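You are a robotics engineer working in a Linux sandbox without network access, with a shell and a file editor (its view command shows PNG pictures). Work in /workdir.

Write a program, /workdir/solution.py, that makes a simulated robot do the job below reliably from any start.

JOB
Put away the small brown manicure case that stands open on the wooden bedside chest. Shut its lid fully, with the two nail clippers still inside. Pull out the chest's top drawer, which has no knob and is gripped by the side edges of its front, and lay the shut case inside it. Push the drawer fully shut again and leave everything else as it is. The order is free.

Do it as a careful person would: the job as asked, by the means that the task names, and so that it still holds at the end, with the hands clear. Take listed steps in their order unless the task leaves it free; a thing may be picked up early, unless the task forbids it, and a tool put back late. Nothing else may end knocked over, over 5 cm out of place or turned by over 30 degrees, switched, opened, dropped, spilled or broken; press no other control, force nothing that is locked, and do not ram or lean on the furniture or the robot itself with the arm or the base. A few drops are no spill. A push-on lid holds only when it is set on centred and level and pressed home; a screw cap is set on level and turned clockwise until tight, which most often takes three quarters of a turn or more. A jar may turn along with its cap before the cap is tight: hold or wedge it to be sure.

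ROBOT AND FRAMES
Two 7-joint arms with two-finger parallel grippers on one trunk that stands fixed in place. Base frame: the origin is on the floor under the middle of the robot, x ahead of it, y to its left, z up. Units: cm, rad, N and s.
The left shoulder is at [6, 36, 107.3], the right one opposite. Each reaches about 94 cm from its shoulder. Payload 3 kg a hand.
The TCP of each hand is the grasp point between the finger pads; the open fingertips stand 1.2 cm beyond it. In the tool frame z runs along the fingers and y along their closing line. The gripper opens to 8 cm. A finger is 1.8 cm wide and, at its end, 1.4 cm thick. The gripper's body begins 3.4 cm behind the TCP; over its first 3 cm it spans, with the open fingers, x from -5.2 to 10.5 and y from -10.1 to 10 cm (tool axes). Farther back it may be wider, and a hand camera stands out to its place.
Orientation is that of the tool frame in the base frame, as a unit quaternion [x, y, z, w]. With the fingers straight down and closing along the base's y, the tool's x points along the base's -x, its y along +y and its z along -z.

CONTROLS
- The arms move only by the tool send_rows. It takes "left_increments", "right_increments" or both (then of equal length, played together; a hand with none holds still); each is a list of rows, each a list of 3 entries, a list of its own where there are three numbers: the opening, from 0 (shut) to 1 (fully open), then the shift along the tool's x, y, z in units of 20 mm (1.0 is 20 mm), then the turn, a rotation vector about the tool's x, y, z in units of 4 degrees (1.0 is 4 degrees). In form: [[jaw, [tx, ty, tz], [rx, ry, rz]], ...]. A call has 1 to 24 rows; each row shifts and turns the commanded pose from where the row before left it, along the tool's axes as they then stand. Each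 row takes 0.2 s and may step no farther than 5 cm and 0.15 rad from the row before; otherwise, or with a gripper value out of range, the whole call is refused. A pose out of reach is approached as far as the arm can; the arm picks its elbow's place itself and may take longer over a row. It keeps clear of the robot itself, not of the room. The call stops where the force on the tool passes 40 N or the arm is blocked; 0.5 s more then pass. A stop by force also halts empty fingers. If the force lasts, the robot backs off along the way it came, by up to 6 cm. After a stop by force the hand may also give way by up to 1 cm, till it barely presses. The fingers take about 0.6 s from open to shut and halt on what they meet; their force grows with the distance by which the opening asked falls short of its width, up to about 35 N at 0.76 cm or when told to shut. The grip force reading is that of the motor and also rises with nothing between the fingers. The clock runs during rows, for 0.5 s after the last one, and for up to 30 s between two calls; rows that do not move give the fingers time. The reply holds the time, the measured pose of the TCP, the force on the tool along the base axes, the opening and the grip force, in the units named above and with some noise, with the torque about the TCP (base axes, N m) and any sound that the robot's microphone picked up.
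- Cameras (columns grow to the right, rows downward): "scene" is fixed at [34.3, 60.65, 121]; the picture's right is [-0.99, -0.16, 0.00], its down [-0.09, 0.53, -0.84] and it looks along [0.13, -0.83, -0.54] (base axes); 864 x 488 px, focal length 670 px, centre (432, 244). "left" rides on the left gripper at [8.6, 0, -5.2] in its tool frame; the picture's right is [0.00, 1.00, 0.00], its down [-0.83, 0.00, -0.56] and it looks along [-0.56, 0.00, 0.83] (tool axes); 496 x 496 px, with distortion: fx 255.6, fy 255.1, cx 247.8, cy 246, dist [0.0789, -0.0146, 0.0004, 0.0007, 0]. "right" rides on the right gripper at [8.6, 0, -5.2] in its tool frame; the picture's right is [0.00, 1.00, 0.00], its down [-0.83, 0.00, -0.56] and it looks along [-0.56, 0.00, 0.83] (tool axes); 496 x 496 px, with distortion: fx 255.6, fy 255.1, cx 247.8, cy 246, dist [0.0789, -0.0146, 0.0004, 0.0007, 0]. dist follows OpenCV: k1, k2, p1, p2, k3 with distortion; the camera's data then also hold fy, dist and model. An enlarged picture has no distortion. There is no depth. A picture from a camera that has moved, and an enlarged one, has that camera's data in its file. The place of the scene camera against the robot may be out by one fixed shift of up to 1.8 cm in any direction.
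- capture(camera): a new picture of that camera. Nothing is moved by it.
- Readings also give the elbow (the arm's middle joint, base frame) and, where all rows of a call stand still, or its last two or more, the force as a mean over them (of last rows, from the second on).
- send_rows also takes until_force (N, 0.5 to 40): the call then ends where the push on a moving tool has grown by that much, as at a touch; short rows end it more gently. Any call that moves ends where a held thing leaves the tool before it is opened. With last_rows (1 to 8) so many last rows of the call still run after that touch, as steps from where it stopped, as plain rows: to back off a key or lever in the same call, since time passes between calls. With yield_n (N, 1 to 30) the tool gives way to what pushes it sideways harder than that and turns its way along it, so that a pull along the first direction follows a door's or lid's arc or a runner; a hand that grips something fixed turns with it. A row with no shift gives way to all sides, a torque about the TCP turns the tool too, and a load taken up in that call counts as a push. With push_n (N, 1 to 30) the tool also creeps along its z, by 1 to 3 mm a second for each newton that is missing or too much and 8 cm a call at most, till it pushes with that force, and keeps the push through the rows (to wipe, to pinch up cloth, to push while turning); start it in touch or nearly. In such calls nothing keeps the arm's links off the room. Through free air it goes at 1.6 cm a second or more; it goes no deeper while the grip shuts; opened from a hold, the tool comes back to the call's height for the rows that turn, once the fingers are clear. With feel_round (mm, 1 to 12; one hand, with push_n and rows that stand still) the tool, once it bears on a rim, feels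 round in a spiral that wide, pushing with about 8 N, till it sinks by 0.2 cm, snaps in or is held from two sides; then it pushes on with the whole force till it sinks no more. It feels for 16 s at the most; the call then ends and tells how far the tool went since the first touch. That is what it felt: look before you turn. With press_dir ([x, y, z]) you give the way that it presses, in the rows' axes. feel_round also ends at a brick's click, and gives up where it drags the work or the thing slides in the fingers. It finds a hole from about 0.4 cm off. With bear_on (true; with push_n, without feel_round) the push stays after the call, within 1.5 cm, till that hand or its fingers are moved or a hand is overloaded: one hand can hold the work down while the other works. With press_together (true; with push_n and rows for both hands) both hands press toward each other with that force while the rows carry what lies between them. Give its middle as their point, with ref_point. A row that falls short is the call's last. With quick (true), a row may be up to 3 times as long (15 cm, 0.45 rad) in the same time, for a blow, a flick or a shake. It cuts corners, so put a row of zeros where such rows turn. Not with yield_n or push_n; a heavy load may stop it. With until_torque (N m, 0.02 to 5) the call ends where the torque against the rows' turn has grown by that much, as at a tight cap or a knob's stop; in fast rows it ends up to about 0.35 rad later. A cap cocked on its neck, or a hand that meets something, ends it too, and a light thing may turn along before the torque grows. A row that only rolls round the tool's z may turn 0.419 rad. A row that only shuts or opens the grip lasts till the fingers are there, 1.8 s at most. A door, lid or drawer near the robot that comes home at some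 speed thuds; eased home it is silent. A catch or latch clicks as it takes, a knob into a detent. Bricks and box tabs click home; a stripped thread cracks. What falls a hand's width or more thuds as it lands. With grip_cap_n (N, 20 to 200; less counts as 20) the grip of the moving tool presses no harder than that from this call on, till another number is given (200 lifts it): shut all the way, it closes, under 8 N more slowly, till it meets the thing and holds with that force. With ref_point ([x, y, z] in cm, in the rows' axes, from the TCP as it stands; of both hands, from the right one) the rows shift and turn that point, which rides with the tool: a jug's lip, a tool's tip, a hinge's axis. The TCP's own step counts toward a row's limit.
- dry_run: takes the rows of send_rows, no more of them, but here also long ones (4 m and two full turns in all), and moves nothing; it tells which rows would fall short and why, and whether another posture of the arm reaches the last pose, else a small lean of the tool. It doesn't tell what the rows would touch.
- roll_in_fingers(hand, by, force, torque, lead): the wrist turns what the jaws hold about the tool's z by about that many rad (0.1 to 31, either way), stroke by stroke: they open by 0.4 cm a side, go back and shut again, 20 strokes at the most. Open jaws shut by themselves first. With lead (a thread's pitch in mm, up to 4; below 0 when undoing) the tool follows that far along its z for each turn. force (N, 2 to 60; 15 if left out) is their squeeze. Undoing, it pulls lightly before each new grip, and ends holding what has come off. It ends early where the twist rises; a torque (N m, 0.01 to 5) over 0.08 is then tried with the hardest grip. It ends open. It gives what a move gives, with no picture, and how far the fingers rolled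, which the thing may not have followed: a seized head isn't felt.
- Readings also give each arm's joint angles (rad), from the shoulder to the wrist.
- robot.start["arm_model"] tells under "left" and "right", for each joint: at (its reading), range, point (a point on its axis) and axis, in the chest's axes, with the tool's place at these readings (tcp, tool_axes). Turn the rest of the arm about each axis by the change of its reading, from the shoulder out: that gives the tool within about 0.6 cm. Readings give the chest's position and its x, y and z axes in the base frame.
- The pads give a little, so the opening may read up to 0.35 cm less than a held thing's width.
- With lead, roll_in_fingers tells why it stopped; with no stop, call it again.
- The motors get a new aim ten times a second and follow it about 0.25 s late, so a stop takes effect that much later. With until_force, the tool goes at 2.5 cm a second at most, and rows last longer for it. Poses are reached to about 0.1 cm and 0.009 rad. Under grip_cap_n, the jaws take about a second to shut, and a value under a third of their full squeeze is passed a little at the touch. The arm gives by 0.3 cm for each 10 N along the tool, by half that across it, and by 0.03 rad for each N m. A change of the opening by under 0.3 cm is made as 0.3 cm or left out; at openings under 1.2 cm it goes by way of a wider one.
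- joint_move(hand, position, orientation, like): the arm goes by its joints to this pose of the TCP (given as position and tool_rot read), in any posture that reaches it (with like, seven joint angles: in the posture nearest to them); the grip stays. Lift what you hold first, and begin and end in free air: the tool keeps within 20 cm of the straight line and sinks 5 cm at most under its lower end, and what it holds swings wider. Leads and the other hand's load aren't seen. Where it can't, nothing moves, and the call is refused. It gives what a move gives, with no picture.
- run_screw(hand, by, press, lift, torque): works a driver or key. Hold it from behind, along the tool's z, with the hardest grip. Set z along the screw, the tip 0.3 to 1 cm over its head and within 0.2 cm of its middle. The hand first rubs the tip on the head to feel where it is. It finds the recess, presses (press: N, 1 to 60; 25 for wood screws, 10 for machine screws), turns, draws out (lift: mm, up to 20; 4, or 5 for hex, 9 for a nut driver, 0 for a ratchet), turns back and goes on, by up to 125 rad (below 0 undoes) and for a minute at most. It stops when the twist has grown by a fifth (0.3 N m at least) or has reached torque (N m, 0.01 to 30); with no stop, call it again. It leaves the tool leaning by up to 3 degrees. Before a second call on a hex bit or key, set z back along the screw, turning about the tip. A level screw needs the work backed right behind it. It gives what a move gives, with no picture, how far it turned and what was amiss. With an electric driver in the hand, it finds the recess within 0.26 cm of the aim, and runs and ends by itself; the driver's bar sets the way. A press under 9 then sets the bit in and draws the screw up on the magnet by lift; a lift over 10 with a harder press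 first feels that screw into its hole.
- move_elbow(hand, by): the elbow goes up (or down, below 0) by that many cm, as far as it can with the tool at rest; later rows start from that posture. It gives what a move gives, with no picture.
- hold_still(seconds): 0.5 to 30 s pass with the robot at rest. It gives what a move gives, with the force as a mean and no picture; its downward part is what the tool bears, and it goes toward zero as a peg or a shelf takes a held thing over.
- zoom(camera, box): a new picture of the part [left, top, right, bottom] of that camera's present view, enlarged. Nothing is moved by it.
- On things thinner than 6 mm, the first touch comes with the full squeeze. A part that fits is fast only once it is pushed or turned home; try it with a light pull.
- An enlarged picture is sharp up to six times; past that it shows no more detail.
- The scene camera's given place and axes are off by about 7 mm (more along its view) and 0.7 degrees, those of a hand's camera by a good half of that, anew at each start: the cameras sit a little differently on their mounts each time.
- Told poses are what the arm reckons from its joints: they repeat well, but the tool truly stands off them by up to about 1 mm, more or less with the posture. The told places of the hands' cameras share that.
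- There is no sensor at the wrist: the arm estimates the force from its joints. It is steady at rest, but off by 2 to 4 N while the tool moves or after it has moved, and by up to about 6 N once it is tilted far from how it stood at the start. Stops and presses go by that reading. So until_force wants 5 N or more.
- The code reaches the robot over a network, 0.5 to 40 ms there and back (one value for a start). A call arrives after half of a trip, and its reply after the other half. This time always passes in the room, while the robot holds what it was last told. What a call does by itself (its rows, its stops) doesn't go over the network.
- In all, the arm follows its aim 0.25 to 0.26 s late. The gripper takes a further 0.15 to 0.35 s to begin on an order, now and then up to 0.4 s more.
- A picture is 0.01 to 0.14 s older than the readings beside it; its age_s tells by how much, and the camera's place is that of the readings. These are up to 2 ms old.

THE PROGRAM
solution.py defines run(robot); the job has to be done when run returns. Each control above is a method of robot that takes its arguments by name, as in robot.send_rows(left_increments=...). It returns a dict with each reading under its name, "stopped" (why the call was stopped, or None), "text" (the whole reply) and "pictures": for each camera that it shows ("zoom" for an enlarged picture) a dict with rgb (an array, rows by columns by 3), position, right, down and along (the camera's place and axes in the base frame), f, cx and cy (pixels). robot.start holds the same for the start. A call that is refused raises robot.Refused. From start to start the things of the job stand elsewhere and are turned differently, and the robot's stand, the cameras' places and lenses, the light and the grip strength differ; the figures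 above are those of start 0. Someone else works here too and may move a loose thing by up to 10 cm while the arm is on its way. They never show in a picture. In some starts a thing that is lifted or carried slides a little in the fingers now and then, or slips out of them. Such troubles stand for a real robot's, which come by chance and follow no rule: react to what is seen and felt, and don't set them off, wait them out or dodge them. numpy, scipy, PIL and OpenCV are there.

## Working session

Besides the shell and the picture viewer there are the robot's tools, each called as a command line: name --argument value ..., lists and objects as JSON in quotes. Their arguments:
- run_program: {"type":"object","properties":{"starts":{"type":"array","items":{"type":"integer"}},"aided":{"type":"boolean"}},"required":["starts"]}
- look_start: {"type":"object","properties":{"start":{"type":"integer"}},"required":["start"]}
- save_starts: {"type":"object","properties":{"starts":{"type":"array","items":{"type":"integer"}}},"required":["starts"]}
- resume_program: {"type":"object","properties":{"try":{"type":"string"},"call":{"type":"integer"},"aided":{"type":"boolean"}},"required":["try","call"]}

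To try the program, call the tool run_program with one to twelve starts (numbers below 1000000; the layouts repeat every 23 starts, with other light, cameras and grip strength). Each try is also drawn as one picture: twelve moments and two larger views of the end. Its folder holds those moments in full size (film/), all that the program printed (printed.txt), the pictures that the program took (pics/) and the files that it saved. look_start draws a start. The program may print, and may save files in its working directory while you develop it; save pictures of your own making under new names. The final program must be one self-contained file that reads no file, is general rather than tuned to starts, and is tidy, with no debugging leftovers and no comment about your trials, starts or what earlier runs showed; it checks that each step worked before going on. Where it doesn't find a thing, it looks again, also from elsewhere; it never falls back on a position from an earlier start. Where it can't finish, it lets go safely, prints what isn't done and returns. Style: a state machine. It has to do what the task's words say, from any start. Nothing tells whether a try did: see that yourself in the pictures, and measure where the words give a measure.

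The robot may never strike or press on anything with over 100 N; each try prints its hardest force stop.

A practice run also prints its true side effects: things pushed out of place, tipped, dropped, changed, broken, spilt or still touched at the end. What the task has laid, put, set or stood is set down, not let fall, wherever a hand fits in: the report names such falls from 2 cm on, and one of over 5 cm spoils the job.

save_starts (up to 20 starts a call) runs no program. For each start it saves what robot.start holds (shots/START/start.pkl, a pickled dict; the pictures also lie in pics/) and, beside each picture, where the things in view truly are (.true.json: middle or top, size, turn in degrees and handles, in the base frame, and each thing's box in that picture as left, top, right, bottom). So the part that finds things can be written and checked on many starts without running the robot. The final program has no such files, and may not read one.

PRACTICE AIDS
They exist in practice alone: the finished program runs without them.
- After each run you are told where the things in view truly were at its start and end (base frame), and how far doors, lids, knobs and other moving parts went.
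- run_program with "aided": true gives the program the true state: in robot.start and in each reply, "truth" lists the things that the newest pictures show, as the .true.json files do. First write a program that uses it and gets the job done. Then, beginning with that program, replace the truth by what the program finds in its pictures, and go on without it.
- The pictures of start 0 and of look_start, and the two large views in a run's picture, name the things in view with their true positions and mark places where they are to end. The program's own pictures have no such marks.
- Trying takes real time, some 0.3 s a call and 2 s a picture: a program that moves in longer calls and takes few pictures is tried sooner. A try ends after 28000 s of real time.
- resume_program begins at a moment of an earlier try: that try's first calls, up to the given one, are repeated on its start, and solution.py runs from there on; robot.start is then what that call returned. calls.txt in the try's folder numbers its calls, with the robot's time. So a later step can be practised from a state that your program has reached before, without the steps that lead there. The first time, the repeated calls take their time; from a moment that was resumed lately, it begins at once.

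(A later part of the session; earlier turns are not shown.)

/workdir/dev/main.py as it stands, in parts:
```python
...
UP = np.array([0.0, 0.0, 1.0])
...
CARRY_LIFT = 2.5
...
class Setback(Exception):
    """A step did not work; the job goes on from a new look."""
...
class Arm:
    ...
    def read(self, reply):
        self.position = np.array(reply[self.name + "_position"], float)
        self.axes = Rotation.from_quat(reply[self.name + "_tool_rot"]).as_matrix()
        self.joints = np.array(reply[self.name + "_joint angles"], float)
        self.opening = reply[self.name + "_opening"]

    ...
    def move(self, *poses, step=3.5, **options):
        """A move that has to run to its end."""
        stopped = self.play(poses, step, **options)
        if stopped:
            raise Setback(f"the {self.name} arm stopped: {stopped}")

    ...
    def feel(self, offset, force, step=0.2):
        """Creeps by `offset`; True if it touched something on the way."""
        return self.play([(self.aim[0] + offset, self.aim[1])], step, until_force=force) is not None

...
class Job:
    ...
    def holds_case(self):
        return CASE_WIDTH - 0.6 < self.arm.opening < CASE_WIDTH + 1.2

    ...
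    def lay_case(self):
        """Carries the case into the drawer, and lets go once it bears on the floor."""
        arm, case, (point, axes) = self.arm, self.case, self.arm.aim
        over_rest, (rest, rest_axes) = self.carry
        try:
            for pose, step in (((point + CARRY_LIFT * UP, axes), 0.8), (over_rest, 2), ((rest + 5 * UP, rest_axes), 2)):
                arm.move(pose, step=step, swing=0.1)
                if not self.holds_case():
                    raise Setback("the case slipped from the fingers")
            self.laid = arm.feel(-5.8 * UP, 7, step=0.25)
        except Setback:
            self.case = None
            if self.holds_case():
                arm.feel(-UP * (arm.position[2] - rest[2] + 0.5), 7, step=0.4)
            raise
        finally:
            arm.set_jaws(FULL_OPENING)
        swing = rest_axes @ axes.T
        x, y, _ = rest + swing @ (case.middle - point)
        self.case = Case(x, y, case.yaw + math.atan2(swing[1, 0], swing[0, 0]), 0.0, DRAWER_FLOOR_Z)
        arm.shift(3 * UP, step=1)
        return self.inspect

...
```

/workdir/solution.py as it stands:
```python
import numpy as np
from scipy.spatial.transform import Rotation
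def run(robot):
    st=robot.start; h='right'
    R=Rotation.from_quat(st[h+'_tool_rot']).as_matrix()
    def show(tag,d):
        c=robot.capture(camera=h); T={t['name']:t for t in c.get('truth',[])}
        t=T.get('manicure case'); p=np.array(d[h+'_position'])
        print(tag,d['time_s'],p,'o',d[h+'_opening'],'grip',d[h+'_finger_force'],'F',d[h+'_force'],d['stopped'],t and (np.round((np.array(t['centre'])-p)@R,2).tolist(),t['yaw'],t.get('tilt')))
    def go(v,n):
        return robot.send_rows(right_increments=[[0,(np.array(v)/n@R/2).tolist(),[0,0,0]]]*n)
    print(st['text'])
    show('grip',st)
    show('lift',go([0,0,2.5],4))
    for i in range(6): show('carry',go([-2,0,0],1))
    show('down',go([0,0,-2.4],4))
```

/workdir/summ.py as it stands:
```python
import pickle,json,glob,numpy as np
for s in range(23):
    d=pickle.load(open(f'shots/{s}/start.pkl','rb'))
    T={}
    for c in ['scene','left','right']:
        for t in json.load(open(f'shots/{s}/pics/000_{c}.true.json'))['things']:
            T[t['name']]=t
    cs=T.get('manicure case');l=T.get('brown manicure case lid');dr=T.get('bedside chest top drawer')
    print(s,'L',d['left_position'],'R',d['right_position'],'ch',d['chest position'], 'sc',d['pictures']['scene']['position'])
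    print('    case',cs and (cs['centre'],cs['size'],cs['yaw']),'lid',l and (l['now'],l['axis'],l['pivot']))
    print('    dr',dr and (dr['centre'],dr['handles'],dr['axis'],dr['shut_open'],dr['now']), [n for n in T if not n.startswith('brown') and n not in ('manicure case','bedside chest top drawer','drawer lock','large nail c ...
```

resume_program --try "027_start710" --call 51 --aided true

```text
start 710: the program ran to its end; ended at 109 s after 17 calls; force stops 0; side effects: case is still touched; case lid is still touched; picture: runs/028_start710/film.png
truly, at the start (base frame, cm): brown manicure case lid middle [78.5, -22.8, 63.4], turned to 85.1 degrees (shut 0.0, open 180.0); bedside chest top drawer middle [78.9, -20.1, 47.0], slid to 0.0 (shut 0.0, open 33.0); manicure case middle [74.9, -22.6, 59.6], turned -94.0 degrees; drawer lock middle [61.4, -40.9, 52.9], turned to -0.0 degrees (shut 0.0, open 90.0); brown set pusher elastic middle [78.1, -22.6, 65.2], slid to -0.0 (shut 0.0, open 0.6); brown set large clipper elastic middle [73.7, -21.0, 59.7], slid to 0.24 (shut 0.0, open 0.6); brown set ear pick elastic middle [78.2, -22.6, 64.2], slid to -0.0 (shut 0.0, open 0.6); brown case clasp button middle [71.7, -22.4, 59.9], slid to -0.0 (shut 0.0, open 0.2); large nail clipper middle [73.7, -20.8, 59.5], turned -94.0 degrees; brown set large nail clipper lever middle [73.6, -21.5, 59.8], turned to -0.0 degrees (shut 0.0, open 174.0); brown set large nail clipper jaw middle [73.6, -21.3, 59.7], turned to -0.0 degrees (shut 0.0, open 2.0); brown set spare elastic middle [75.1, -21.1, 59.4], slid to -0.0 (shut 0.0, open 0.6); brown set tweezers elastic middle [78.3, -22.6, 63.0], slid to -0.0 (shut 0.0, open 0.6); brown set small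 clipper elastic middle [76.4, -21.2, 59.7], slid to 0.24 (shut 0.0, open 0.6); small nail clipper middle [76.4, -21.1, 59.5], turned -94.0 degrees; brown set small nail clipper lever middle [76.3, -21.7, 59.8], turned to -0.0 degrees (shut 0.0, open 174.0)
truly, at the end (base frame, cm): brown manicure case lid middle [63.1, -22.4, 60.9], turned to 1.0 degrees (shut 0.0, open 180.0); bedside chest top drawer middle [54.1, -20.1, 47.0], slid to 24.83 (shut 0.0, open 33.0); manicure case middle [63.1, -22.4, 59.6], turned -93.0 degrees; inside of the bedside chest top drawer top [51.2, -20.7, 44.3], turned -90.0 degrees; brown set tweezers elastic middle [63.4, -22.3, 60.7], slid to -0.0 (shut 0.0, open 0.6); brown set ear pick elastic middle [62.3, -22.2, 60.7], slid to -0.0 (shut 0.0, open 0.6); brown set file elastic middle [64.7, -22.3, 60.6], slid to -0.0 (shut 0.0, open 0.6); brown set pusher elastic middle [61.2, -22.2, 60.7], slid to -0.0 (shut 0.0, open 0.6); brown set small nail clipper lever middle [64.4, -21.5, 59.8], turned to -0.0 degrees (shut 0.0, open 174.0); brown set large nail clipper lever middle [61.7, -21.4, 59.8], turned to -0.0 degrees (shut 0.0, open 174.0); brown set small nail clipper jaw middle [64.4, -21.4, 59.7], turned to -0.0 degrees (shut 0.0, open 2.0); brown set large nail clipper jaw middle [61.7, -21.3, 59.7], turned to -0.0 degrees (shut 0.0, open 2.0); brown set spare elastic middle [63.1, -21.0, 59.4], slid to -0.0 (shut 0.0, open 0.6); brown case clasp button middle [59.9, -22.3, 59.9], slid to -0.0 (shut 0.0, open 0.2); brown set small clipper elastic middle [64.4, -21.1, 59.7], slid to 0.24 (shut 0.0, open 0.6); brown set large clipper elastic middle [61.7, -20.9, 59.7], slid to 0.24 (shut 0.0, open 0.6)
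truly, parts that move: brown manicure case lid turns from 0 (shut) to 180 (open) degrees: 85.1 at the start, 0 to 85.1 on the way, 1 at the end; bedside chest top drawer slides from 0 (shut) to 330 (open) mm: 0 at the start, 0 to 248.3 on the way, 248.3 at the end; drawer lock turns from 0 (shut) to 90 (open) degrees: -0 at the start, -0 to -0 on the way, -0 at the end; brown set pusher elastic slides from 0 (shut) to 6 (open) mm: -0 at the start, -0 to -0 on the way, -0 at the end; brown set large clipper elastic slides from 0 (shut) to 6 (open) mm: 2.4 at the start, 2.4 to 2.4 on the way, 2.4 at the end; brown set ear pick elastic slides from 0 (shut) to 6 (open) mm: -0 at the start, -0 to -0 on the way, -0 at the end; brown case clasp button slides from 0 (shut) to 2 (open) mm: -0 at the start, -0 to -0 on the way, -0 at the end; brown set large nail clipper lever turns from 0 (shut) to 174 (open) degrees: -0 at the start, -0 to -0 on the way, -0 at the end
time_s: 101.5
left_position: [43.96, 36.01, 92.38]
left_tool_rot: [0.001, 1.0, -0.002, 0.002]
left_force: [-0.6, 0.4, 0.6]
left_mean force: [-0.59, 0.39, 0.56]
left_ft_torque: [0.02, -0.32, 0.05]
left_opening: 8.0
left_finger_force: 0.0
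left_joint angles: [0.845, -0.368, -0.923, 2.758, -0.478, 0.667, 0.34]
left_elbow: [6.4, 45.39, 138.59]
right_position: [74.93, -24.85, 60.68]
right_tool_rot: [-0.689, 0.725, -0.002, -0.002]
right_force: [-0.9, -0.4, 0.8]
right_mean force: [-0.98, -0.4, 0.89]
right_ft_torque: [-0.03, 0.06, 0.11]
right_opening: 5.92
right_finger_force: 32.8
right_joint angles: [0.154, 1.279, 0.009, 1.265, -0.021, 0.599, -1.346]
right_elbow: [38.19, -30.9, 108.5]
right joints allow a turn about the tool's z of: [3.84, -2.618]
chest position: [0.01, 0.01, 107.32]
chest axes: [[1.0, 0.0, 0.0], [0.0, 1.0, 0.0], [0.0, 0.0, 1.0]]
grip 101.5 [ 74.93 -24.85  60.68] o 5.92 grip 32.8 F [-0.9, -0.4, 0.8] None ([-2.36, -0.05, 1.07], -93.0, 0)
lift 102.8 [ 74.91 -24.81  63.17] o 5.92 grip 32.6 F [-1.2, -1.2, -2.6] None ([-2.32, -0.07, 1.06], -93.0, 0)
carry 103.6 [ 72.93 -24.81  63.15] o 5.92 grip 32.6 F [0.8, -0.1, -1.3] None ([-2.32, -0.05, 1.04], -93.0, 0)
carry 104.4 [ 70.93 -24.86  63.09] o 5.92 grip 32.2 F [0.1, 0.3, -1.3] None ([-2.37, -0.05, 1.08], -93.0, 0)
carry 105.2 [ 68.9  -24.8   63.11] o 5.92 grip 32.8 F [0.2, -0.6, -1.0] None ([-2.31, -0.08, 1.0], -93.0, 0)
carry 105.9 [ 66.91 -24.76  63.13] o 5.92 grip 32.5 F [0.6, -1.6, 0.4] None ([-2.37, -0.07, 1.02], -93.0, 0)
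carry 106.7 [ 64.93 -24.76  63.19] o 5.92 grip 32.6 F [0.4, -1.1, -1.2] None ([-2.37, -0.05, 1.08], -93.0, 0)
carry 107.5 [ 62.96 -24.77  63.16] o 5.92 grip 32.5 F [-0.1, -0.8, -1.1] None ([-2.38, -0.02, 1.05], -93.0, 0)
down 108.8 [ 62.91 -24.78  60.69] o 5.92 grip 33.0 F [0.4, -0.2, 1.0] None ([-2.39, -0.07, 1.08], -93.0, 0)
```

```bash
cd /workdir/dev; cat > slip.py <<'E'
def run(robot):
    print('\n'.join(l for l in robot.start['text'].split('\n') if not l.startswith(('left','chest'))))
    c=robot.capture(camera='right')
    print([(t['name'],t['centre'],t.get('yaw'),t.get('tilt')) for t in c.get('truth',[]) if t['name']=='manicure case'])
E
cp slip.py ../solution.py
```

```text
(no output)
```

resume_program --try "027_start710" --call 53 --aided true

```text
start 710: the program ran to its end; ended at 107 s after 1 calls; force stops 0; side effects: case is still touched; case lid is still touched; picture: runs/029_start710/film.png
truly, at the start (base frame, cm): brown manicure case lid middle [78.5, -22.8, 63.4], turned to 85.1 degrees (shut 0.0, open 180.0); bedside chest top drawer middle [78.9, -20.1, 47.0], slid to 0.0 (shut 0.0, open 33.0); manicure case middle [74.9, -22.6, 59.6], turned -94.0 degrees; drawer lock middle [61.4, -40.9, 52.9], turned to -0.0 degrees (shut 0.0, open 90.0); brown set pusher elastic middle [78.1, -22.6, 65.2], slid to -0.0 (shut 0.0, open 0.6); brown set large clipper elastic middle [73.7, -21.0, 59.7], slid to 0.24 (shut 0.0, open 0.6); brown set ear pick elastic middle [78.2, -22.6, 64.2], slid to -0.0 (shut 0.0, open 0.6); brown case clasp button middle [71.7, -22.4, 59.9], slid to -0.0 (shut 0.0, open 0.2); large nail clipper middle [73.7, -20.8, 59.5], turned -94.0 degrees; brown set large nail clipper lever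 middle [73.6, -21.5, 59.8], turned to -0.0 degrees (shut 0.0, open 174.0); brown set large nail clipper jaw middle [73.6, -21.3, 59.7], turned to -0.0 degrees (shut 0.0, open 2.0); brown set spare elastic middle [75.1, -21.1, 59.4], slid to -0.0 (shut 0.0, open 0.6); brown set tweezers elastic middle [78.3, -22.6, 63.0], slid to -0.0 (shut 0.0, open 0.6); brown set small clipper elastic middle [76.4, -21.2, 59.7], slid to 0.24 (shut 0.0, open 0.6); small nail clipper middle [76.4, -21.1, 59.5], turned -94.0 degrees; brown set small nail clipper lever middle [76.3, -21.7, 59.8], turned to -0.0 degrees (shut 0.0, open 174.0)
truly, at the end (base frame, cm): brown manicure case lid middle [51.4, -20.4, 63.3], turned to 1.0 degrees (shut 0.0, open 180.0); bedside chest top drawer middle [54.1, -20.1, 47.0], slid to 24.83 (shut 0.0, open 33.0); manicure case middle [51.4, -20.4, 62.0], turned -180.0 degrees; inside of the bedside chest top drawer top [51.2, -20.7, 44.3], turned -90.0 degrees; envelope middle [68.0, -25.7, 44.3], its own corners [[58.5, -12.6, 44.3], [58.5, -38.8, 44.3], [77.5, -38.8, 44.3], [77.5, -12.6, 44.3]], 100% lying open; wallet middle [68.5, -9.5, 24.1], turned -90.0 degrees
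truly, parts that move: brown manicure case lid turns from 0 (shut) to 180 (open) degrees: 85.1 at the start, 1 to 85.1 on the way, 1 at the end; bedside chest top drawer slides from 0 (shut) to 330 (open) mm: 0 at the start, 0 to 248.3 on the way, 248.3 at the end; drawer lock turns from 0 (shut) to 90 (open) degrees: -0 at the start, -0 to -0 on the way, -0 at the end; brown set pusher elastic slides from 0 (shut) to 6 (open) mm: -0 at the start, -0 to -0 on the way, -0 at the end; brown set large clipper elastic slides from 0 (shut) to 6 (open) mm: 2.4 at the start, 2.4 to 2.4 on the way, 2.4 at the end; brown set ear pick elastic slides from 0 (shut) to 6 (open) mm: -0 at the start, -0 to -0 on the way, -0 at the end; brown case clasp button slides from 0 (shut) to 2 (open) mm: -0 at the start, -0 to -0 on the way, -0 at the end; brown set large nail clipper lever turns from 0 (shut) to 174 (open) degrees: -0 at the start, -0 to -0 on the way, -0 at the end
time_s: 106.5
right_position: [48.95, -20.38, 63.11]
right_tool_rot: [0.001, 1.0, -0.002, 0.0]
right_force: [0.4, -1.8, -1.6]
right_ft_torque: [0.16, 0.24, 0.13]
right_opening: 5.92
right_finger_force: 32.8
right_joint angles: [0.499, 0.848, -0.03, 2.269, 0.651, 0.031, -0.169]
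right_elbow: [31.69, -22.19, 122.0]
right joints allow a turn about the tool's z of: [2.618, -4.887]
[('manicure case', [51.4, -20.4, 62.0], -180.0, 0)]
```

```bash
cd /workdir/dev; python - <<'E'
s=open('main.py').read()
def rep(a,b):
    global s
    assert s.count(a)==1,(s.count(a),a)
    s=s.replace(a,b)
rep('''        over_rest, (rest, rest_axes) = self.carry
        try:
            for pose, step in (((point + CARRY_LIFT * UP, axes), 0.8), (over_rest, 2), ((rest + 5 * UP, rest_axes), 2)):
                arm.move(pose, step=step, swing=0.1)
                if not self.holds_case():
                    raise Setback("the case slipped from the fingers")
            self.laid = arm.feel(-5.8 * UP, 7, step=0.25)
''','''        over_rest, (rest, rest_axes) = self.carry
        lift, across = [(point + CARRY_LIFT * UP, axes)], [over_rest, (rest + CARRY_LIFT * UP, rest_axes)]
        try:
            for poses, step in ((lift, 0.8), (across, 3.5)):
                arm.move(*poses, step=step, swing=0.14)
                if not self.holds_case():
                    raise Setback("the case slipped from the fingers")
            self.laid = arm.feel(-(CARRY_LIFT + 0.8) * UP, 7, step=0.25)
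''')
open('main.py','w').write(s)
E
cat main.py dbg.py > ../solution.py; sed -n '/def lay_case/,/return self.inspect/p' main.py
```

```text
    def lay_case(self):
        """Carries the case into the drawer, and lets go once it bears on the floor."""
        arm, case, (point, axes) = self.arm, self.case, self.arm.aim
        over_rest, (rest, rest_axes) = self.carry
        lift, across = [(point + CARRY_LIFT * UP, axes)], [over_rest, (rest + CARRY_LIFT * UP, rest_axes)]
        try:
            for poses, step in ((lift, 0.8), (across, 3.5)):
                arm.move(*poses, step=step, swing=0.14)
                if not self.holds_case():
                    raise Setback("the case slipped from the fingers")
            self.laid = arm.feel(-(CARRY_LIFT + 0.8) * UP, 7, step=0.25)
        except Setback:
            self.case = None
            if self.holds_case():
                arm.feel(-UP * (arm.position[2] - rest[2] + 0.5), 7, step=0.4)
            raise
        finally:
            arm.set_jaws(FULL_OPENING)
        swing = rest_axes @ axes.T
        x, y, _ = rest + swing @ (case.middle - point)
        self.case = Case(x, y, case.yaw + math.atan2(swing[1, 0], swing[0, 0]), 0.0, DRAWER_FLOOR_Z)
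        arm.shift(3 * UP, step=1)
        return self.inspect
```

run_program --starts '[715,716,717,718,719,720,721,722]'

```text
start 715: the program ran to its end; ended at 159 s after 75 calls; force stops 0; side effects: none; picture: runs/030_start715/film.png
truly, at the start (base frame, cm): brown manicure case lid middle [74.8, -27.9, 63.4], turned to 85.1 degrees (shut 0.0, open 180.0); bedside chest top drawer middle [83.9, -25.1, 47.0], slid to 0.0 (shut 0.0, open 33.0); manicure case middle [71.4, -28.9, 59.6], turned -73.0 degrees; brown case clasp button middle [68.3, -29.8, 59.9], slid to -0.0 (shut 0.0, open 0.2); drawer lock middle [66.4, -45.9, 52.9], turned to -0.0 degrees (shut 0.0, open 90.0); brown set pusher elastic middle [74.4, -27.8, 65.2], slid to -0.0 (shut 0.0, open 0.6); brown set large nail clipper lever middle [69.7, -28.3, 59.8], turned to -0.0 degrees (shut 0.0, open 174.0); brown set large nail clipper jaw middle [69.7, -28.2, 59.7], turned to -0.0 degrees (shut 0.0, open 2.0); brown set large clipper elastic middle [69.6, -27.9, 59.7], slid to 0.24 (shut 0.0, open 0.6); brown set ear pick elastic middle [74.4, -27.8, 64.2], slid to -0.0 (shut 0.0, open 0.6); large nail clipper middle [69.6, -27.7, 59.5], turned -73.0 degrees; brown set tweezers elastic middle [74.6, -27.7, 63.0], slid to -0.0 (shut 0.0, open 0.6); brown set spare elastic middle [71.0, -27.5, 59.4], slid to -0.0 (shut 0.0, open 0.6); brown set small nail clipper lever middle [72.3, -27.6, 59.8], turned to -0.0 degrees (shut 0.0, open 174.0); brown set file elastic middle [74.6, -27.7, 61.7], slid to -0.0 (shut 0.0, open 0.6); brown set small nail clipper jaw middle [72.3, -27.5, 59.7], turned to -0.0 degrees (shut 0.0, open 2.0)
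truly, at the end (base frame, cm): bedside chest top drawer middle [83.9, -25.1, 47.0], slid to 0.0 (shut 0.0, open 33.0); drawer lock middle [66.4, -45.9, 52.9], turned to -0.0 degrees (shut 0.0, open 90.0); ear pick middle [94.0, -28.5, 59.2], turned -105.0 degrees
truly, parts that move: brown manicure case lid turns from 0 (shut) to 180 (open) degrees: 85.1 at the start, 0.2 to 85.1 on the way, 1 at the end; bedside chest top drawer slides from 0 (shut) to 330 (open) mm: 0 at the start, 0 to 251.9 on the way, 0 at the end; brown case clasp button slides from 0 (shut) to 2 (open) mm: -0 at the start, -0 to -0 on the way, -0 at the end; drawer lock turns from 0 (shut) to 90 (open) degrees: -0 at the start, -0 to -0 on the way, -0 at the end; brown set pusher elastic slides from 0 (shut) to 6 (open) mm: -0 at the start, -0 to -0 on the way, -0 at the end; brown set large nail clipper lever turns from 0 (shut) to 174 (open) degrees: -0 at the start, -0 to -0 on the way, -0 at the end; brown set large nail clipper jaw turns from 0 (shut) to 2 (open) degrees: -0 at the start, -0 to -0 on the way, -0 at the end; brown set large clipper elastic slides from 0 (shut) to 6 (open) mm: 2.4 at the start, 2.4 to 2.4 on the way, 2.4 at the end
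The shut case lies in the shut drawer.

start 716: the program ran to its end; ended at 157 s after 73 calls; force stops 0; side effects: none; picture: runs/030_start716/film.png
truly, at the start (base frame, cm): brown manicure case lid middle [74.2, -27.1, 63.4], turned to 85.1 degrees (shut 0.0, open 180.0); bedside chest top drawer middle [83.9, -25.1, 47.0], slid to 0.0 (shut 0.0, open 33.0); manicure case middle [70.6, -27.1, 59.6], turned -90.0 degrees; brown case clasp button middle [67.4, -27.1, 59.9], slid to -0.0 (shut 0.0, open 0.2); drawer lock middle [66.4, -45.9, 52.9], turned to -0.0 degrees (shut 0.0, open 90.0); brown set large nail clipper lever middle [69.3, -26.0, 59.8], turned to -0.0 degrees (shut 0.0, open 174.0); brown set pusher elastic middle [73.8, -26.9, 65.2], slid to -0.0 (shut 0.0, open 0.6); brown set large nail clipper jaw middle [69.3, -25.9, 59.7], turned to -0.0 degrees (shut 0.0, open 2.0); brown set large clipper elastic middle [69.3, -25.6, 59.7], slid to 0.24 (shut 0.0, open 0.6); large nail clipper middle [69.3, -25.4, 59.5], turned -90.0 degrees; brown set ear pick elastic middle [73.9, -26.9, 64.2], slid to -0.0 (shut 0.0, open 0.6); brown set tweezers elastic middle [74.0, -26.9, 63.0], slid to -0.0 (shut 0.0, open 0.6); brown set spare elastic middle [70.7, -25.6, 59.4], slid to -0.0 (shut 0.0, open 0.6); brown set small nail clipper lever middle [72.0, -26.1, 59.8], turned to -0.0 degrees (shut 0.0, open 174.0); brown set small nail clipper jaw middle [72.0, -26.0, 59.7], turned to -0.0 degrees (shut 0.0, open 2.0); brown set file elastic middle [74.1, -26.9, 61.7], slid to -0.0 (shut 0.0, open 0.6)
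truly, at the end (base frame, cm): bedside chest top drawer middle [83.9, -25.1, 47.0], slid to -0.0 (shut 0.0, open 33.0); drawer lock middle [66.4, -45.9, 52.9], turned to -0.0 degrees (shut 0.0, open 90.0); ear pick middle [94.8, -28.5, 59.2], turned -105.0 degrees
truly, parts that move: brown manicure case lid turns from 0 (shut) to 180 (open) degrees: 85.1 at the start, 0 to 85.1 on the way, 1 at the end; bedside chest top drawer slides from 0 (shut) to 330 (open) mm: 0 at the start, 0 to 251.1 on the way, -0 at the end; brown case clasp button slides from 0 (shut) to 2 (open) mm: -0 at the start, -0 to -0 on the way, -0 at the end; drawer lock turns from 0 (shut) to 90 (open) degrees: -0 at the start, -0 to -0 on the way, -0 at the end; brown set large nail clipper lever turns from 0 (shut) to 174 (open) degrees: -0 at the start, -0 to -0 on the way, -0 at the end; brown set pusher elastic slides from 0 (shut) to 6 (open) mm: -0 at the start, -0 to -0 on the way, -0 at the end; brown set large nail clipper jaw turns from 0 (shut) to 2 (open) degrees: -0 at the start, -0 to -0 on the way, -0 at the end; brown set large clipper elastic slides from 0 (shut) to 6 (open) mm: 2.4 at the start, 2.4 to 2.4 on the way, 2.4 at the end
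The shut case lies in the shut drawer.

start 717: the program ran to its end; ended at 178 s after 90 calls; force stops 0; side effects: none; picture: runs/030_start717/film.png
truly, at the start (base frame, cm): brown manicure case lid middle [80.2, -26.0, 63.4], turned to 85.1 degrees (shut 0.0, open 180.0); bedside chest top drawer middle [83.9, -25.1, 47.0], slid to 0.0 (shut 0.0, open 33.0); manicure case middle [78.6, -29.3, 59.6], turned -25.0 degrees; brown set tweezers elastic middle [79.9, -26.1, 63.0], slid to -0.0 (shut 0.0, open 0.6); drawer lock middle [66.4, -45.9, 52.9], turned to -0.0 degrees (shut 0.0, open 90.0); brown set file elastic middle [79.9, -26.0, 61.7], slid to -0.0 (shut 0.0, open 0.6); brown set small clipper elastic middle [77.9, -27.5, 59.7], slid to 0.24 (shut 0.0, open 0.6); small nail clipper middle [77.8, -27.4, 59.5], turned -25.0 degrees; brown set small nail clipper lever middle [78.3, -27.6, 59.8], turned to -0.0 degrees (shut 0.0, open 174.0); brown set small nail clipper jaw middle [78.2, -27.6, 59.7], turned to -0.0 degrees (shut 0.0, open 2.0); brown set spare elastic middle [77.3, -28.6, 59.4], slid to -0.0 (shut 0.0, open 0.6); brown set large clipper elastic middle [76.7, -29.9, 59.7], slid to 0.24 (shut 0.0, open 0.6); large nail clipper middle [76.6, -29.8, 59.5], turned -25.0 degrees; brown set large nail clipper jaw middle [77.0, -30.0, 59.7], turned to -0.0 degrees (shut 0.0, open 2.0); brown set large nail clipper lever middle [77.1, -30.1, 59.8], turned to -0.0 degrees (shut 0.0, open 174.0); brown case clasp button middle [77.3, -32.2, 59.9], slid to -0.0 (shut 0.0, open 0.2)
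truly, at the end (base frame, cm): bedside chest top drawer middle [83.9, -25.1, 47.0], slid to -0.0 (shut 0.0, open 33.0); drawer lock middle [66.4, -45.9, 52.9], turned to -0.0 degrees (shut 0.0, open 90.0); ear pick middle [90.9, -28.5, 59.2], turned -105.0 degrees
truly, parts that move: brown manicure case lid turns from 0 (shut) to 180 (open) degrees: 85.1 at the start, 0 to 85.1 on the way, 1 at the end; bedside chest top drawer slides from 0 (shut) to 330 (open) mm: 0 at the start, 0 to 251.1 on the way, -0 at the end; brown set tweezers elastic slides from 0 (shut) to 6 (open) mm: -0 at the start, -0 to -0 on the way, -0 at the end; drawer lock turns from 0 (shut) to 90 (open) degrees: -0 at the start, -0 to -0 on the way, -0 at the end; brown set file elastic slides from 0 (shut) to 6 (open) mm: -0 at the start, -0 to -0 on the way, -0 at the end; brown set small clipper elastic slides from 0 (shut) to 6 (open) mm: 2.4 at the start, 2.4 to 2.4 on the way, 2.4 at the end; brown set small nail clipper lever turns from 0 (shut) to 174 (open) degrees: -0 at the start, -0 to -0 on the way, -0 at the end; brown set small nail clipper jaw turns from 0 (shut) to 2 (open) degrees: -0 at the start, -0 to -0 on the way, -0 at the end
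lay_case: the right arm stopped: stopped in row 4 (right hand): the held thing left the tool; the commanded pose is now the measured one
The shut case lies in the shut drawer.

start 718: the program ran to its end; ended at 150 s after 73 calls; force stops 0; side effects: none; picture: runs/030_start718/film.png
truly, at the start (base frame, cm): brown manicure case lid middle [76.0, 19.0, 63.4], turned to 85.1 degrees (shut 0.0, open 180.0); bedside chest top drawer middle [84.2, 27.5, 47.0], slid to 0.0 (shut 0.0, open 33.0); manicure case middle [77.2, 15.6, 59.6], turned 19.0 degrees; brown set pusher elastic middle [76.0, 18.6, 65.2], slid to -0.0 (shut 0.0, open 0.6); brown set ear pick elastic middle [75.9, 18.6, 64.2], slid to -0.0 (shut 0.0, open 0.6); brown set tweezers elastic middle [75.9, 18.7, 63.0], slid to -0.0 (shut 0.0, open 0.6); brown set file elastic middle [75.9, 18.8, 61.7], slid to -0.0 (shut 0.0, open 0.6); brown set small clipper elastic middle [75.4, 16.4, 59.7], slid to 0.24 (shut 0.0, open 0.6); brown set small nail clipper lever middle [75.8, 16.5, 59.8], turned to -0.0 degrees (shut 0.0, open 174.0); brown set small nail clipper jaw middle [75.7, 16.5, 59.7], turned to -0.0 degrees (shut 0.0, open 2.0); small nail clipper middle [75.2, 16.3, 59.5], turned 19.0 degrees; brown set spare elastic middle [75.8, 15.1, 59.4], slid to -0.0 (shut 0.0, open 0.6); brown set large clipper elastic middle [76.3, 13.8, 59.7], slid to 0.24 (shut 0.0, open 0.6); brown set large nail clipper lever middle [76.7, 14.0, 59.8], turned to -0.0 degrees (shut 0.0, open 174.0); brown set large nail clipper jaw middle [76.6, 13.9, 59.7], turned to -0.0 degrees (shut 0.0, open 2.0); large nail clipper middle [76.1, 13.8, 59.5], turned 19.0 degrees
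truly, at the end (base frame, cm): brown manicure case lid middle [77.2, 30.1, 46.1], turned to 1.0 degrees (shut 0.0, open 180.0); bedside chest top drawer middle [84.2, 27.5, 47.0], slid to -0.0 (shut 0.0, open 33.0); manicure case middle [77.2, 30.1, 44.8], turned 45.0 degrees; drawer lock middle [86.4, 0.3, 52.9], turned to -0.0 degrees (shut 0.0, open 90.0); desk lamp middle [58.0, -74.9, 97.8], turned -37.0 degrees; desk lamp cord middle [70.8, -64.9, 78.4]; ear pick middle [95.9, 34.4, 59.2], turned -60.0 degrees
truly, parts that move: brown manicure case lid turns from 0 (shut) to 180 (open) degrees: 85.1 at the start, 0 to 85.1 on the way, 1 at the end; bedside chest top drawer slides from 0 (shut) to 330 (open) mm: 0 at the start, 0 to 251.6 on the way, -0 at the end; brown set pusher elastic slides from 0 (shut) to 6 (open) mm: -0 at the start, -0 to -0 on the way, -0 at the end; brown set ear pick elastic slides from 0 (shut) to 6 (open) mm: -0 at the start, -0 to -0 on the way, -0 at the end; brown set tweezers elastic slides from 0 (shut) to 6 (open) mm: -0 at the start, -0 to -0 on the way, -0 at the end; brown set file elastic slides from 0 (shut) to 6 (open) mm: -0 at the start, -0 to -0 on the way, -0 at the end; brown set small clipper elastic slides from 0 (shut) to 6 (open) mm: 2.4 at the start, 2.4 to 2.4 on the way, 2.4 at the end; brown set small nail clipper lever turns from 0 (shut) to 174 (open) degrees: -0 at the start, -0 to -0 on the way, -0 at the end
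The shut case lies in the shut drawer.

start 719: the program ran to its end; ended at 152 s after 72 calls; force stops 0; side effects: none; picture: runs/030_start719/film.png
truly, at the start (base frame, cm): brown manicure case lid middle [68.3, -22.3, 63.4], turned to 85.1 degrees (shut 0.0, open 180.0); bedside chest top drawer middle [78.9, -20.1, 47.0], slid to 0.0 (shut 0.0, open 33.0); manicure case middle [65.2, -24.0, 59.6], turned -61.0 degrees; brown set pusher elastic middle [67.9, -22.3, 65.2], slid to -0.0 (shut 0.0, open 0.6); brown set ear pick elastic middle [68.0, -22.3, 64.2], slid to -0.0 (shut 0.0, open 0.6); brown case clasp button middle [62.4, -25.6, 59.9], slid to -0.0 (shut 0.0, open 0.2); brown set tweezers elastic middle [68.1, -22.2, 63.0], slid to -0.0 (shut 0.0, open 0.6); brown set large nail clipper lever middle [63.5, -23.8, 59.8], turned to -0.0 degrees (shut 0.0, open 174.0); brown set large nail clipper jaw middle [63.5, -23.7, 59.7], turned to -0.0 degrees (shut 0.0, open 2.0); brown set large clipper elastic middle [63.3, -23.4, 59.7], slid to 0.24 (shut 0.0, open 0.6); large nail clipper middle [63.2, -23.3, 59.5], turned -61.0 degrees; brown set file elastic middle [68.2, -22.2, 61.7], slid to -0.0 (shut 0.0, open 0.6); brown set spare elastic middle [64.5, -22.8, 59.4], slid to -0.0 (shut 0.0, open 0.6); brown set small nail clipper lever middle [65.9, -22.5, 59.8], turned to -0.0 degrees (shut 0.0, open 174.0); brown set small nail clipper jaw middle [65.8, -22.4, 59.7], turned to -0.0 degrees (shut 0.0, open 2.0); brown set small clipper elastic middle [65.7, -22.1, 59.7], slid to 0.24 (shut 0.0, open 0.6)
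truly, at the end (base frame, cm): bedside chest top drawer middle [78.9, -20.1, 47.0], slid to 0.0 (shut 0.0, open 33.0); drawer lock middle [61.4, -40.9, 52.9], turned to -0.0 degrees (shut 0.0, open 90.0); ear pick middle [92.4, -23.5, 59.2], turned -105.0 degrees
truly, parts that move: brown manicure case lid turns from 0 (shut) to 180 (open) degrees: 85.1 at the start, 0.2 to 85.1 on the way, 1 at the end; bedside chest top drawer slides from 0 (shut) to 330 (open) mm: 0 at the start, 0 to 248.8 on the way, 0 at the end; brown set pusher elastic slides from 0 (shut) to 6 (open) mm: -0 at the start, -0 to -0 on the way, -0 at the end; brown set ear pick elastic slides from 0 (shut) to 6 (open) mm: -0 at the start, -0 to -0 on the way, -0 at the end; brown case clasp button slides from 0 (shut) to 2 (open) mm: -0 at the start, -0 to -0 on the way, -0 at the end; brown set tweezers elastic slides from 0 (shut) to 6 (open) mm: -0 at the start, -0 to -0 on the way, -0 at the end; brown set large nail clipper lever turns from 0 (shut) to 174 (open) degrees: -0 at the start, -0 to -0 on the way, -0 at the end; brown set large nail clipper jaw turns from 0 (shut) to 2 (open) degrees: -0 at the start, -0 to -0 on the way, -0 at the end
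The shut case lies in the shut drawer.

start 720: the program ran to its end; ended at 149 s after 70 calls; force stops 0; side effects: none; picture: runs/030_start720/film.png
truly, at the start (base frame, cm): brown manicure case lid middle [82.1, -38.1, 63.4], turned to 85.1 degrees (shut 0.0, open 180.0); bedside chest top drawer middle [88.9, -40.1, 47.0], slid to 0.0 (shut 0.0, open 33.0); manicure case middle [80.8, -41.4, 59.6], turned -22.0 degrees; drawer lock middle [71.4, -60.9, 52.9], turned to -0.0 degrees (shut 0.0, open 90.0); brown set pusher elastic middle [81.8, -38.4, 65.2], slid to -0.0 (shut 0.0, open 0.6); brown set ear pick elastic middle [81.8, -38.3, 64.2], slid to -0.0 (shut 0.0, open 0.6); brown set large clipper elastic middle [79.0, -42.2, 59.7], slid to 0.24 (shut 0.0, open 0.6); brown set tweezers elastic middle [81.9, -38.2, 63.0], slid to -0.0 (shut 0.0, open 0.6); large nail clipper middle [78.8, -42.1, 59.5], turned -22.0 degrees; brown case clasp button middle [79.7, -44.4, 59.9], slid to -0.0 (shut 0.0, open 0.2); brown set large nail clipper jaw middle [79.3, -42.3, 59.7], turned to -0.0 degrees (shut 0.0, open 2.0); brown set large nail clipper lever middle [79.4, -42.4, 59.8], turned to -0.0 degrees (shut 0.0, open 174.0); brown set file elastic middle [81.9, -38.1, 61.7], slid to -0.0 (shut 0.0, open 0.6); brown set spare elastic middle [79.5, -40.9, 59.4], slid to -0.0 (shut 0.0, open 0.6); brown set small clipper elastic middle [80.0, -39.7, 59.7], slid to 0.24 (shut 0.0, open 0.6); small nail clipper middle [79.8, -39.6, 59.5], turned -22.0 degrees
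truly, at the end (base frame, cm): brown manicure case lid middle [85.7, -40.7, 46.1], turned to 1.0 degrees (shut 0.0, open 180.0); bedside chest top drawer middle [88.9, -40.1, 47.0], slid to -0.0 (shut 0.0, open 33.0); manicure case middle [85.7, -40.7, 44.8], turned 0.0 degrees; drawer lock middle [71.4, -60.9, 52.9], turned to -0.0 degrees (shut 0.0, open 90.0); ear pick middle [95.7, -43.5, 59.2], turned -105.0 degrees; brown set small clipper elastic middle [84.3, -39.4, 44.9], slid to 0.24 (shut 0.0, open 0.6); brown set large clipper elastic middle [84.3, -42.1, 44.9], slid to 0.24 (shut 0.0, open 0.6); brown set small nail clipper lever middle [84.8, -39.4, 45.0], turned to -0.0 degrees (shut 0.0, open 174.0); small nail clipper middle [84.2, -39.4, 44.7], turned 0.0 degrees; brown set large nail clipper lever middle [84.7, -42.1, 45.0], turned to -0.0 degrees (shut 0.0, open 174.0); brown set large nail clipper jaw middle [84.6, -42.1, 44.9], turned to -0.0 degrees (shut 0.0, open 2.0); brown set spare elastic middle [84.3, -40.7, 44.6], slid to -0.0 (shut 0.0, open 0.6); large nail clipper middle [84.1, -42.1, 44.7], turned 0.0 degrees
truly, parts that move: brown manicure case lid turns from 0 (shut) to 180 (open) degrees: 85.1 at the start, 0 to 85.1 on the way, 1 at the end; bedside chest top drawer slides from 0 (shut) to 330 (open) mm: 0 at the start, 0 to 249.3 on the way, -0 at the end; drawer lock turns from 0 (shut) to 90 (open) degrees: -0 at the start, -0 to -0 on the way, -0 at the end; brown set pusher elastic slides from 0 (shut) to 6 (open) mm: -0 at the start, -0 to -0 on the way, -0 at the end; brown set ear pick elastic slides from 0 (shut) to 6 (open) mm: -0 at the start, -0 to -0 on the way, -0 at the end; brown set large clipper elastic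 slides from 0 (shut) to 6 (open) mm: 2.4 at the start, 2.4 to 2.4 on the way, 2.4 at the end; brown set tweezers elastic slides from 0 (shut) to 6 (open) mm: -0 at the start, -0 to -0 on the way, -0 at the end; brown case clasp button slides from 0 (shut) to 2 (open) mm: -0 at the start, -0 to -0 on the way, -0 at the end
The shut case lies in the shut drawer.

start 721: the program ran to its end; ended at 156 s after 72 calls; force stops 0; side effects: none; picture: runs/030_start721/film.png
truly, at the start (base frame, cm): brown manicure case lid middle [71.1, 5.8, 63.4], turned to 85.1 degrees (shut 0.0, open 180.0); bedside chest top drawer middle [77.1, 20.4, 47.0], slid to 0.0 (shut 0.0, open 33.0); manicure case middle [68.4, 8.1, 59.6], turned -131.0 degrees; brown set pusher elastic middle [70.9, 6.1, 65.2], slid to -0.0 (shut 0.0, open 0.6); brown set ear pick elastic middle [71.0, 6.1, 64.2], slid to -0.0 (shut 0.0, open 0.6); brown set tweezers elastic middle [71.1, 6.0, 63.0], slid to -0.0 (shut 0.0, open 0.6); brown set file elastic middle [71.1, 6.0, 61.7], slid to -0.0 (shut 0.0, open 0.6); brown set small nail clipper lever middle [70.1, 8.0, 59.8], turned to -0.0 degrees (shut 0.0, open 174.0); brown set small nail clipper jaw middle [70.1, 8.1, 59.7], turned to -0.0 degrees (shut 0.0, open 2.0); brown set small clipper elastic middle [70.4, 8.3, 59.7], slid to 0.24 (shut 0.0, open 0.6); small nail clipper middle [70.5, 8.4, 59.5], turned -131.0 degrees; brown case clasp button middle [66.0, 10.2, 59.9], slid to -0.0 (shut 0.0, open 0.2); brown set large nail clipper lever middle [68.1, 9.8, 59.8], turned to -0.0 degrees (shut 0.0, open 174.0); brown set spare elastic middle [69.4, 9.2, 59.4], slid to -0.0 (shut 0.0, open 0.6); brown set large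 nail clipper jaw middle [68.1, 9.9, 59.7], turned to -0.0 degrees (shut 0.0, open 2.0); brown set large clipper elastic middle [68.3, 10.1, 59.7], slid to 0.24 (shut 0.0, open 0.6)
truly, at the end (base frame, cm): brown manicure case lid middle [72.5, 20.4, 46.1], turned to 1.0 degrees (shut 0.0, open 180.0); bedside chest top drawer middle [77.1, 20.4, 47.0], slid to 0.0 (shut 0.0, open 33.0); manicure case middle [72.5, 20.4, 44.8], turned -134.0 degrees; drawer lock middle [79.4, -6.7, 52.9], turned to -0.0 degrees (shut 0.0, open 90.0); ear pick middle [84.1, 22.6, 59.2], turned -60.0 degrees; brown case clasp button middle [70.2, 22.6, 45.1], slid to -0.0 (shut 0.0, open 0.2)
truly, parts that move: brown manicure case lid turns from 0 (shut) to 180 (open) degrees: 85.1 at the start, 0 to 85.1 on the way, 1 at the end; bedside chest top drawer slides from 0 (shut) to 330 (open) mm: 0 at the start, 0 to 249.2 on the way, 0 at the end; brown set pusher elastic slides from 0 (shut) to 6 (open) mm: -0 at the start, -0 to -0 on the way, -0 at the end; brown set ear pick elastic slides from 0 (shut) to 6 (open) mm: -0 at the start, -0 to -0 on the way, -0 at the end; brown set tweezers elastic slides from 0 (shut) to 6 (open) mm: -0 at the start, -0 to -0 on the way, -0 at the end; brown set file elastic slides from 0 (shut) to 6 (open) mm: -0 at the start, -0 to -0 on the way, -0 at the end; brown set small nail clipper lever turns from 0 (shut) to 174 (open) degrees: -0 at the start, -0 to -0 on the way, -0 at the end; brown set small nail clipper jaw turns from 0 (shut) to 2 (open) degrees: -0 at the start, -0 to -0 on the way, -0 at the end
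The shut case lies in the shut drawer.

start 722: the program ran to its end; ended at 156 s after 74 calls; force stops 0; side effects: none; picture: runs/030_start722/film.png
truly, at the start (base frame, cm): brown manicure case lid middle [81.6, -26.0, 63.4], turned to 85.1 degrees (shut 0.0, open 180.0); bedside chest top drawer middle [83.9, -25.1, 47.0], slid to 0.0 (shut 0.0, open 33.0); manicure case middle [78.6, -27.9, 59.6], turned -58.0 degrees; drawer lock middle [66.4, -45.9, 52.9], turned to -0.0 degrees (shut 0.0, open 90.0); brown case clasp button middle [75.9, -29.5, 59.9], slid to -0.0 (shut 0.0, open 0.2); brown set large nail clipper lever middle [76.9, -27.7, 59.8], turned to -0.0 degrees (shut 0.0, open 174.0); brown set large clipper elastic middle [76.7, -27.3, 59.7], slid to 0.24 (shut 0.0, open 0.6); brown set large nail clipper jaw middle [76.8, -27.6, 59.7], turned to -0.0 degrees (shut 0.0, open 2.0); large nail clipper middle [76.6, -27.2, 59.5], turned -58.0 degrees; brown set ear pick elastic middle [81.3, -26.0, 64.2], slid to -0.0 (shut 0.0, open 0.6)
truly, at the end (base frame, cm): bedside chest top drawer middle [83.9, -25.1, 47.0], slid to 0.0 (shut 0.0, open 33.0); drawer lock middle [66.4, -45.9, 52.9], turned to -0.0 degrees (shut 0.0, open 90.0); ear pick middle [95.6, -28.5, 59.2], turned -105.0 degrees
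truly, parts that move: brown manicure case lid turns from 0 (shut) to 180 (open) degrees: 85.1 at the start, 0 to 85.1 on the way, 1 at the end; bedside chest top drawer slides from 0 (shut) to 330 (open) mm: 0 at the start, 0 to 251.5 on the way, 0 at the end; drawer lock turns from 0 (shut) to 90 (open) degrees: -0 at the start, -0 to -0 on the way, -0 at the end; brown case clasp button slides from 0 (shut) to 2 (open) mm: -0 at the start, -0 to -0 on the way, -0 at the end; brown set large nail clipper lever turns from 0 (shut) to 174 (open) degrees: -0 at the start, -0 to -0 on the way, -0 at the end; brown set large clipper elastic slides from 0 (shut) to 6 (open) mm: 2.4 at the start, 2.4 to 2.4 on the way, 2.4 at the end; brown set large nail clipper jaw turns from 0 (shut) to 2 (open) degrees: -0 at the start, -0 to -0 on the way, -0 at the end; brown set ear pick elastic slides from 0 (shut) to 6 (open) mm: -0 at the start, -0 to -0 on the way, -0 at the end
The shut case lies in the shut drawer.
```

```bash
cd /workdir/dev; python summ.py 030 | cut -c1-170; for s in 717 716 721; do echo == $s; sed -n '/STATE lay_case/,/STATE shut_drawer/p' ../runs/030_start$s/log.txt | sed -E 's/ q \[[^]]*\] el \[[^]]*\]//' | cut -c1-150 | head -$([ $s = 717 ] && echo 16 || echo 5); done
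```

```text
030_start715 L2 SiLiOOiPYiDF t 158.6 iou 0.90 lid 83.1,83.7,0.0,0.0,0.0 err  ['click', 'thud'] z 45.94 cal 0.68 2
030_start716 L3 SiLiOOiPYiDF t 157.2 iou 0.92 lid 84.2,83.7,0.6,3.4,3.4 err  ['click'] z 46.6 cal 0.62 3
030_start717 L4 SiLiOOiPYisiPYiDF t 178.2 iou 0.94 lid 83.7,83.7,0.0,0.0,2.3,0.6,0.0 err  ['click'] z 46.33 cal 0.74 2
        EXC Setback('the right arm stopped: stopped in row 4 (right hand): the held thing left the tool; the commanded pose is now the measured one')
030_start718 L5 SiLiOOiPYiDF t 149.8 iou 0.91 lid 84.8,85.9,0.6,0.0,0.0 err  ['click'] z 45.93 cal 0.73 2
030_start719 L6 SiLiOOiPYiDF t 151.6 iou 0.91 lid 84.8,83.1,1.1,1.1,2.3 err  ['click', 'thud'] z 46.11 cal 0.77 2
030_start720 L7 SiLiOOiPYiDF t 148.6 iou 0.94 lid 83.7,84.8,0.6,0.0,0.0 err  ['click'] z 45.76 cal 0.60 2
030_start721 L8 SiLiOOiPYiDF t 155.8 iou 0.95 lid 83.7,83.7,0.0,6.9,1.1 err  ['click'] z 45.87 cal 0.74 2
030_start722 L9 SiLiOOiPYiDF t 156.1 iou 0.92 lid 84.8,83.7,0.0,0.0,0.0 err  ['click', 'thud'] z 45.92 cal 0.67 2
== 717
STATE lay_case
53 t 105.2 right 4  [76.89, -28.25, 63.17] F [-1.3, -0.6, -3.3] o 5.92 
54 t 106.7 right 12  [64.12, -26.92, 63.14] F [-0.8, -0.3, -0.6] o 0.0 ['stopped in row 4 (right hand): the held thing left the tool; the commanded po
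55 t 108.2 right 1 {'grip_cap_n': 200.0} [64.14, -26.93, 63.16] F [-0.8, -0.2, -0.6] o 8.0 
  EXC Setback('the right arm stopped: stopped in row 4 (right hand): the held thing left the tool; the commanded pose is now the measured one')
STATE inspect
STATE search
  PLAN [-1.0, 0.2] ('right', 'lean 0', 'slack 0.20', None) (0.0s)
56 t 111.2 right 12  [84.86, -25.81, 83.07] F [-2.4, -0.3, -1.8] o 8.0 
57 capture right
  PLAN [-1.0, 0.2] ('right', 'lean 0', 'slack 0.20', None) (0.0s)
58 t 116.2 right 22  [84.88, -25.78, 83.1] F [-1.2, 0.1, -0.5] o 8.0 
59 capture right
  CASE n=2 73.54 -28.49 yaw 250.3 lid 2.3 z 59.1 iou 0.941  (0.3s)
STATE inspect
60 t 118.7 right 8  [73.48, -28.53, 73.06] F [0.6, 0.2, -0.9] o 8.0 
== 716
STATE lay_case
53 t 108.0 right 4  [70.79, -29.29, 63.13] F [0.0, 0.2, -2.1] o 5.93 
54 t 111.9 right 17  [53.33, -25.94, 48.34] F [-0.3, 0.6, -0.9] o 5.93 
55 t 114.4 right 14 {'until_force': 7} [53.41, -25.93, 46.6] F [-1.3, -0.3, -0.6] o 5.93 ['stopped in row 10 (right hand): the force on the tool chang
56 t 115.5 right 1 {'grip_cap_n': 200.0} [53.41, -25.92, 46.59] F [0.0, 0.3, -0.5] o 8.01 
== 721
STATE lay_case
54 t 107.1 left 4  [67.19, 6.44, 63.13] F [-0.7, -1.0, -4.8] o 5.92 
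55 t 109.7 left 10  [53.34, 1.27, 48.34] F [-1.6, 0.2, -2.0] o 5.92 
56 t 112.6 left 14 {'until_force': 7} [53.42, 1.24, 45.87] F [-2.2, -0.2, -2.6] o 5.92 ['stopped in row 12 (left hand): the force on the tool changed 
57 t 113.8 left 1 {'grip_cap_n': 200.0} [53.42, 1.23, 45.87] F [-2.2, -0.1, -2.1] o 8.0 
```

```bash
cd /workdir/dev; cat > slip.py <<'E'
import numpy as np
def run(robot):
    h='right'
    def go(j,dz,n=3,**k):
        return robot.send_rows(right_increments=[[j,[0,0,-dz/n/2],[0,0,0]]]*n,**k)
    z=0
    for up in (-0.25,0,0.4,0.6,0.8,1.0,1.2,1.4):
        a=go(1,up-z); z=up
        b=go(0,0,1); 
        if b[h+'_opening']<5: print(up,'no hold'); go(1,0,1); continue
        c=go(0,0.8); t=[t for t in robot.capture(camera=h).get('truth',[]) if t['name']=='manicure case']
        d=go(0,-0.8); go(1,0,1)
        print(up,'tip %.2f'%(a[h+'_position'][2]-1.2-59.1),'Fz',a[h+'_force'][2],'open',b[h+'_opening'],c[h+'_opening'],d[h+'_opening'],c['stopped'],t and (round(t[0]['centre'][2]-c[h+'_position'][2],2),t[0].get('tilt')))
E
cp slip.py ../solution.py
```

```text
(no output)
```

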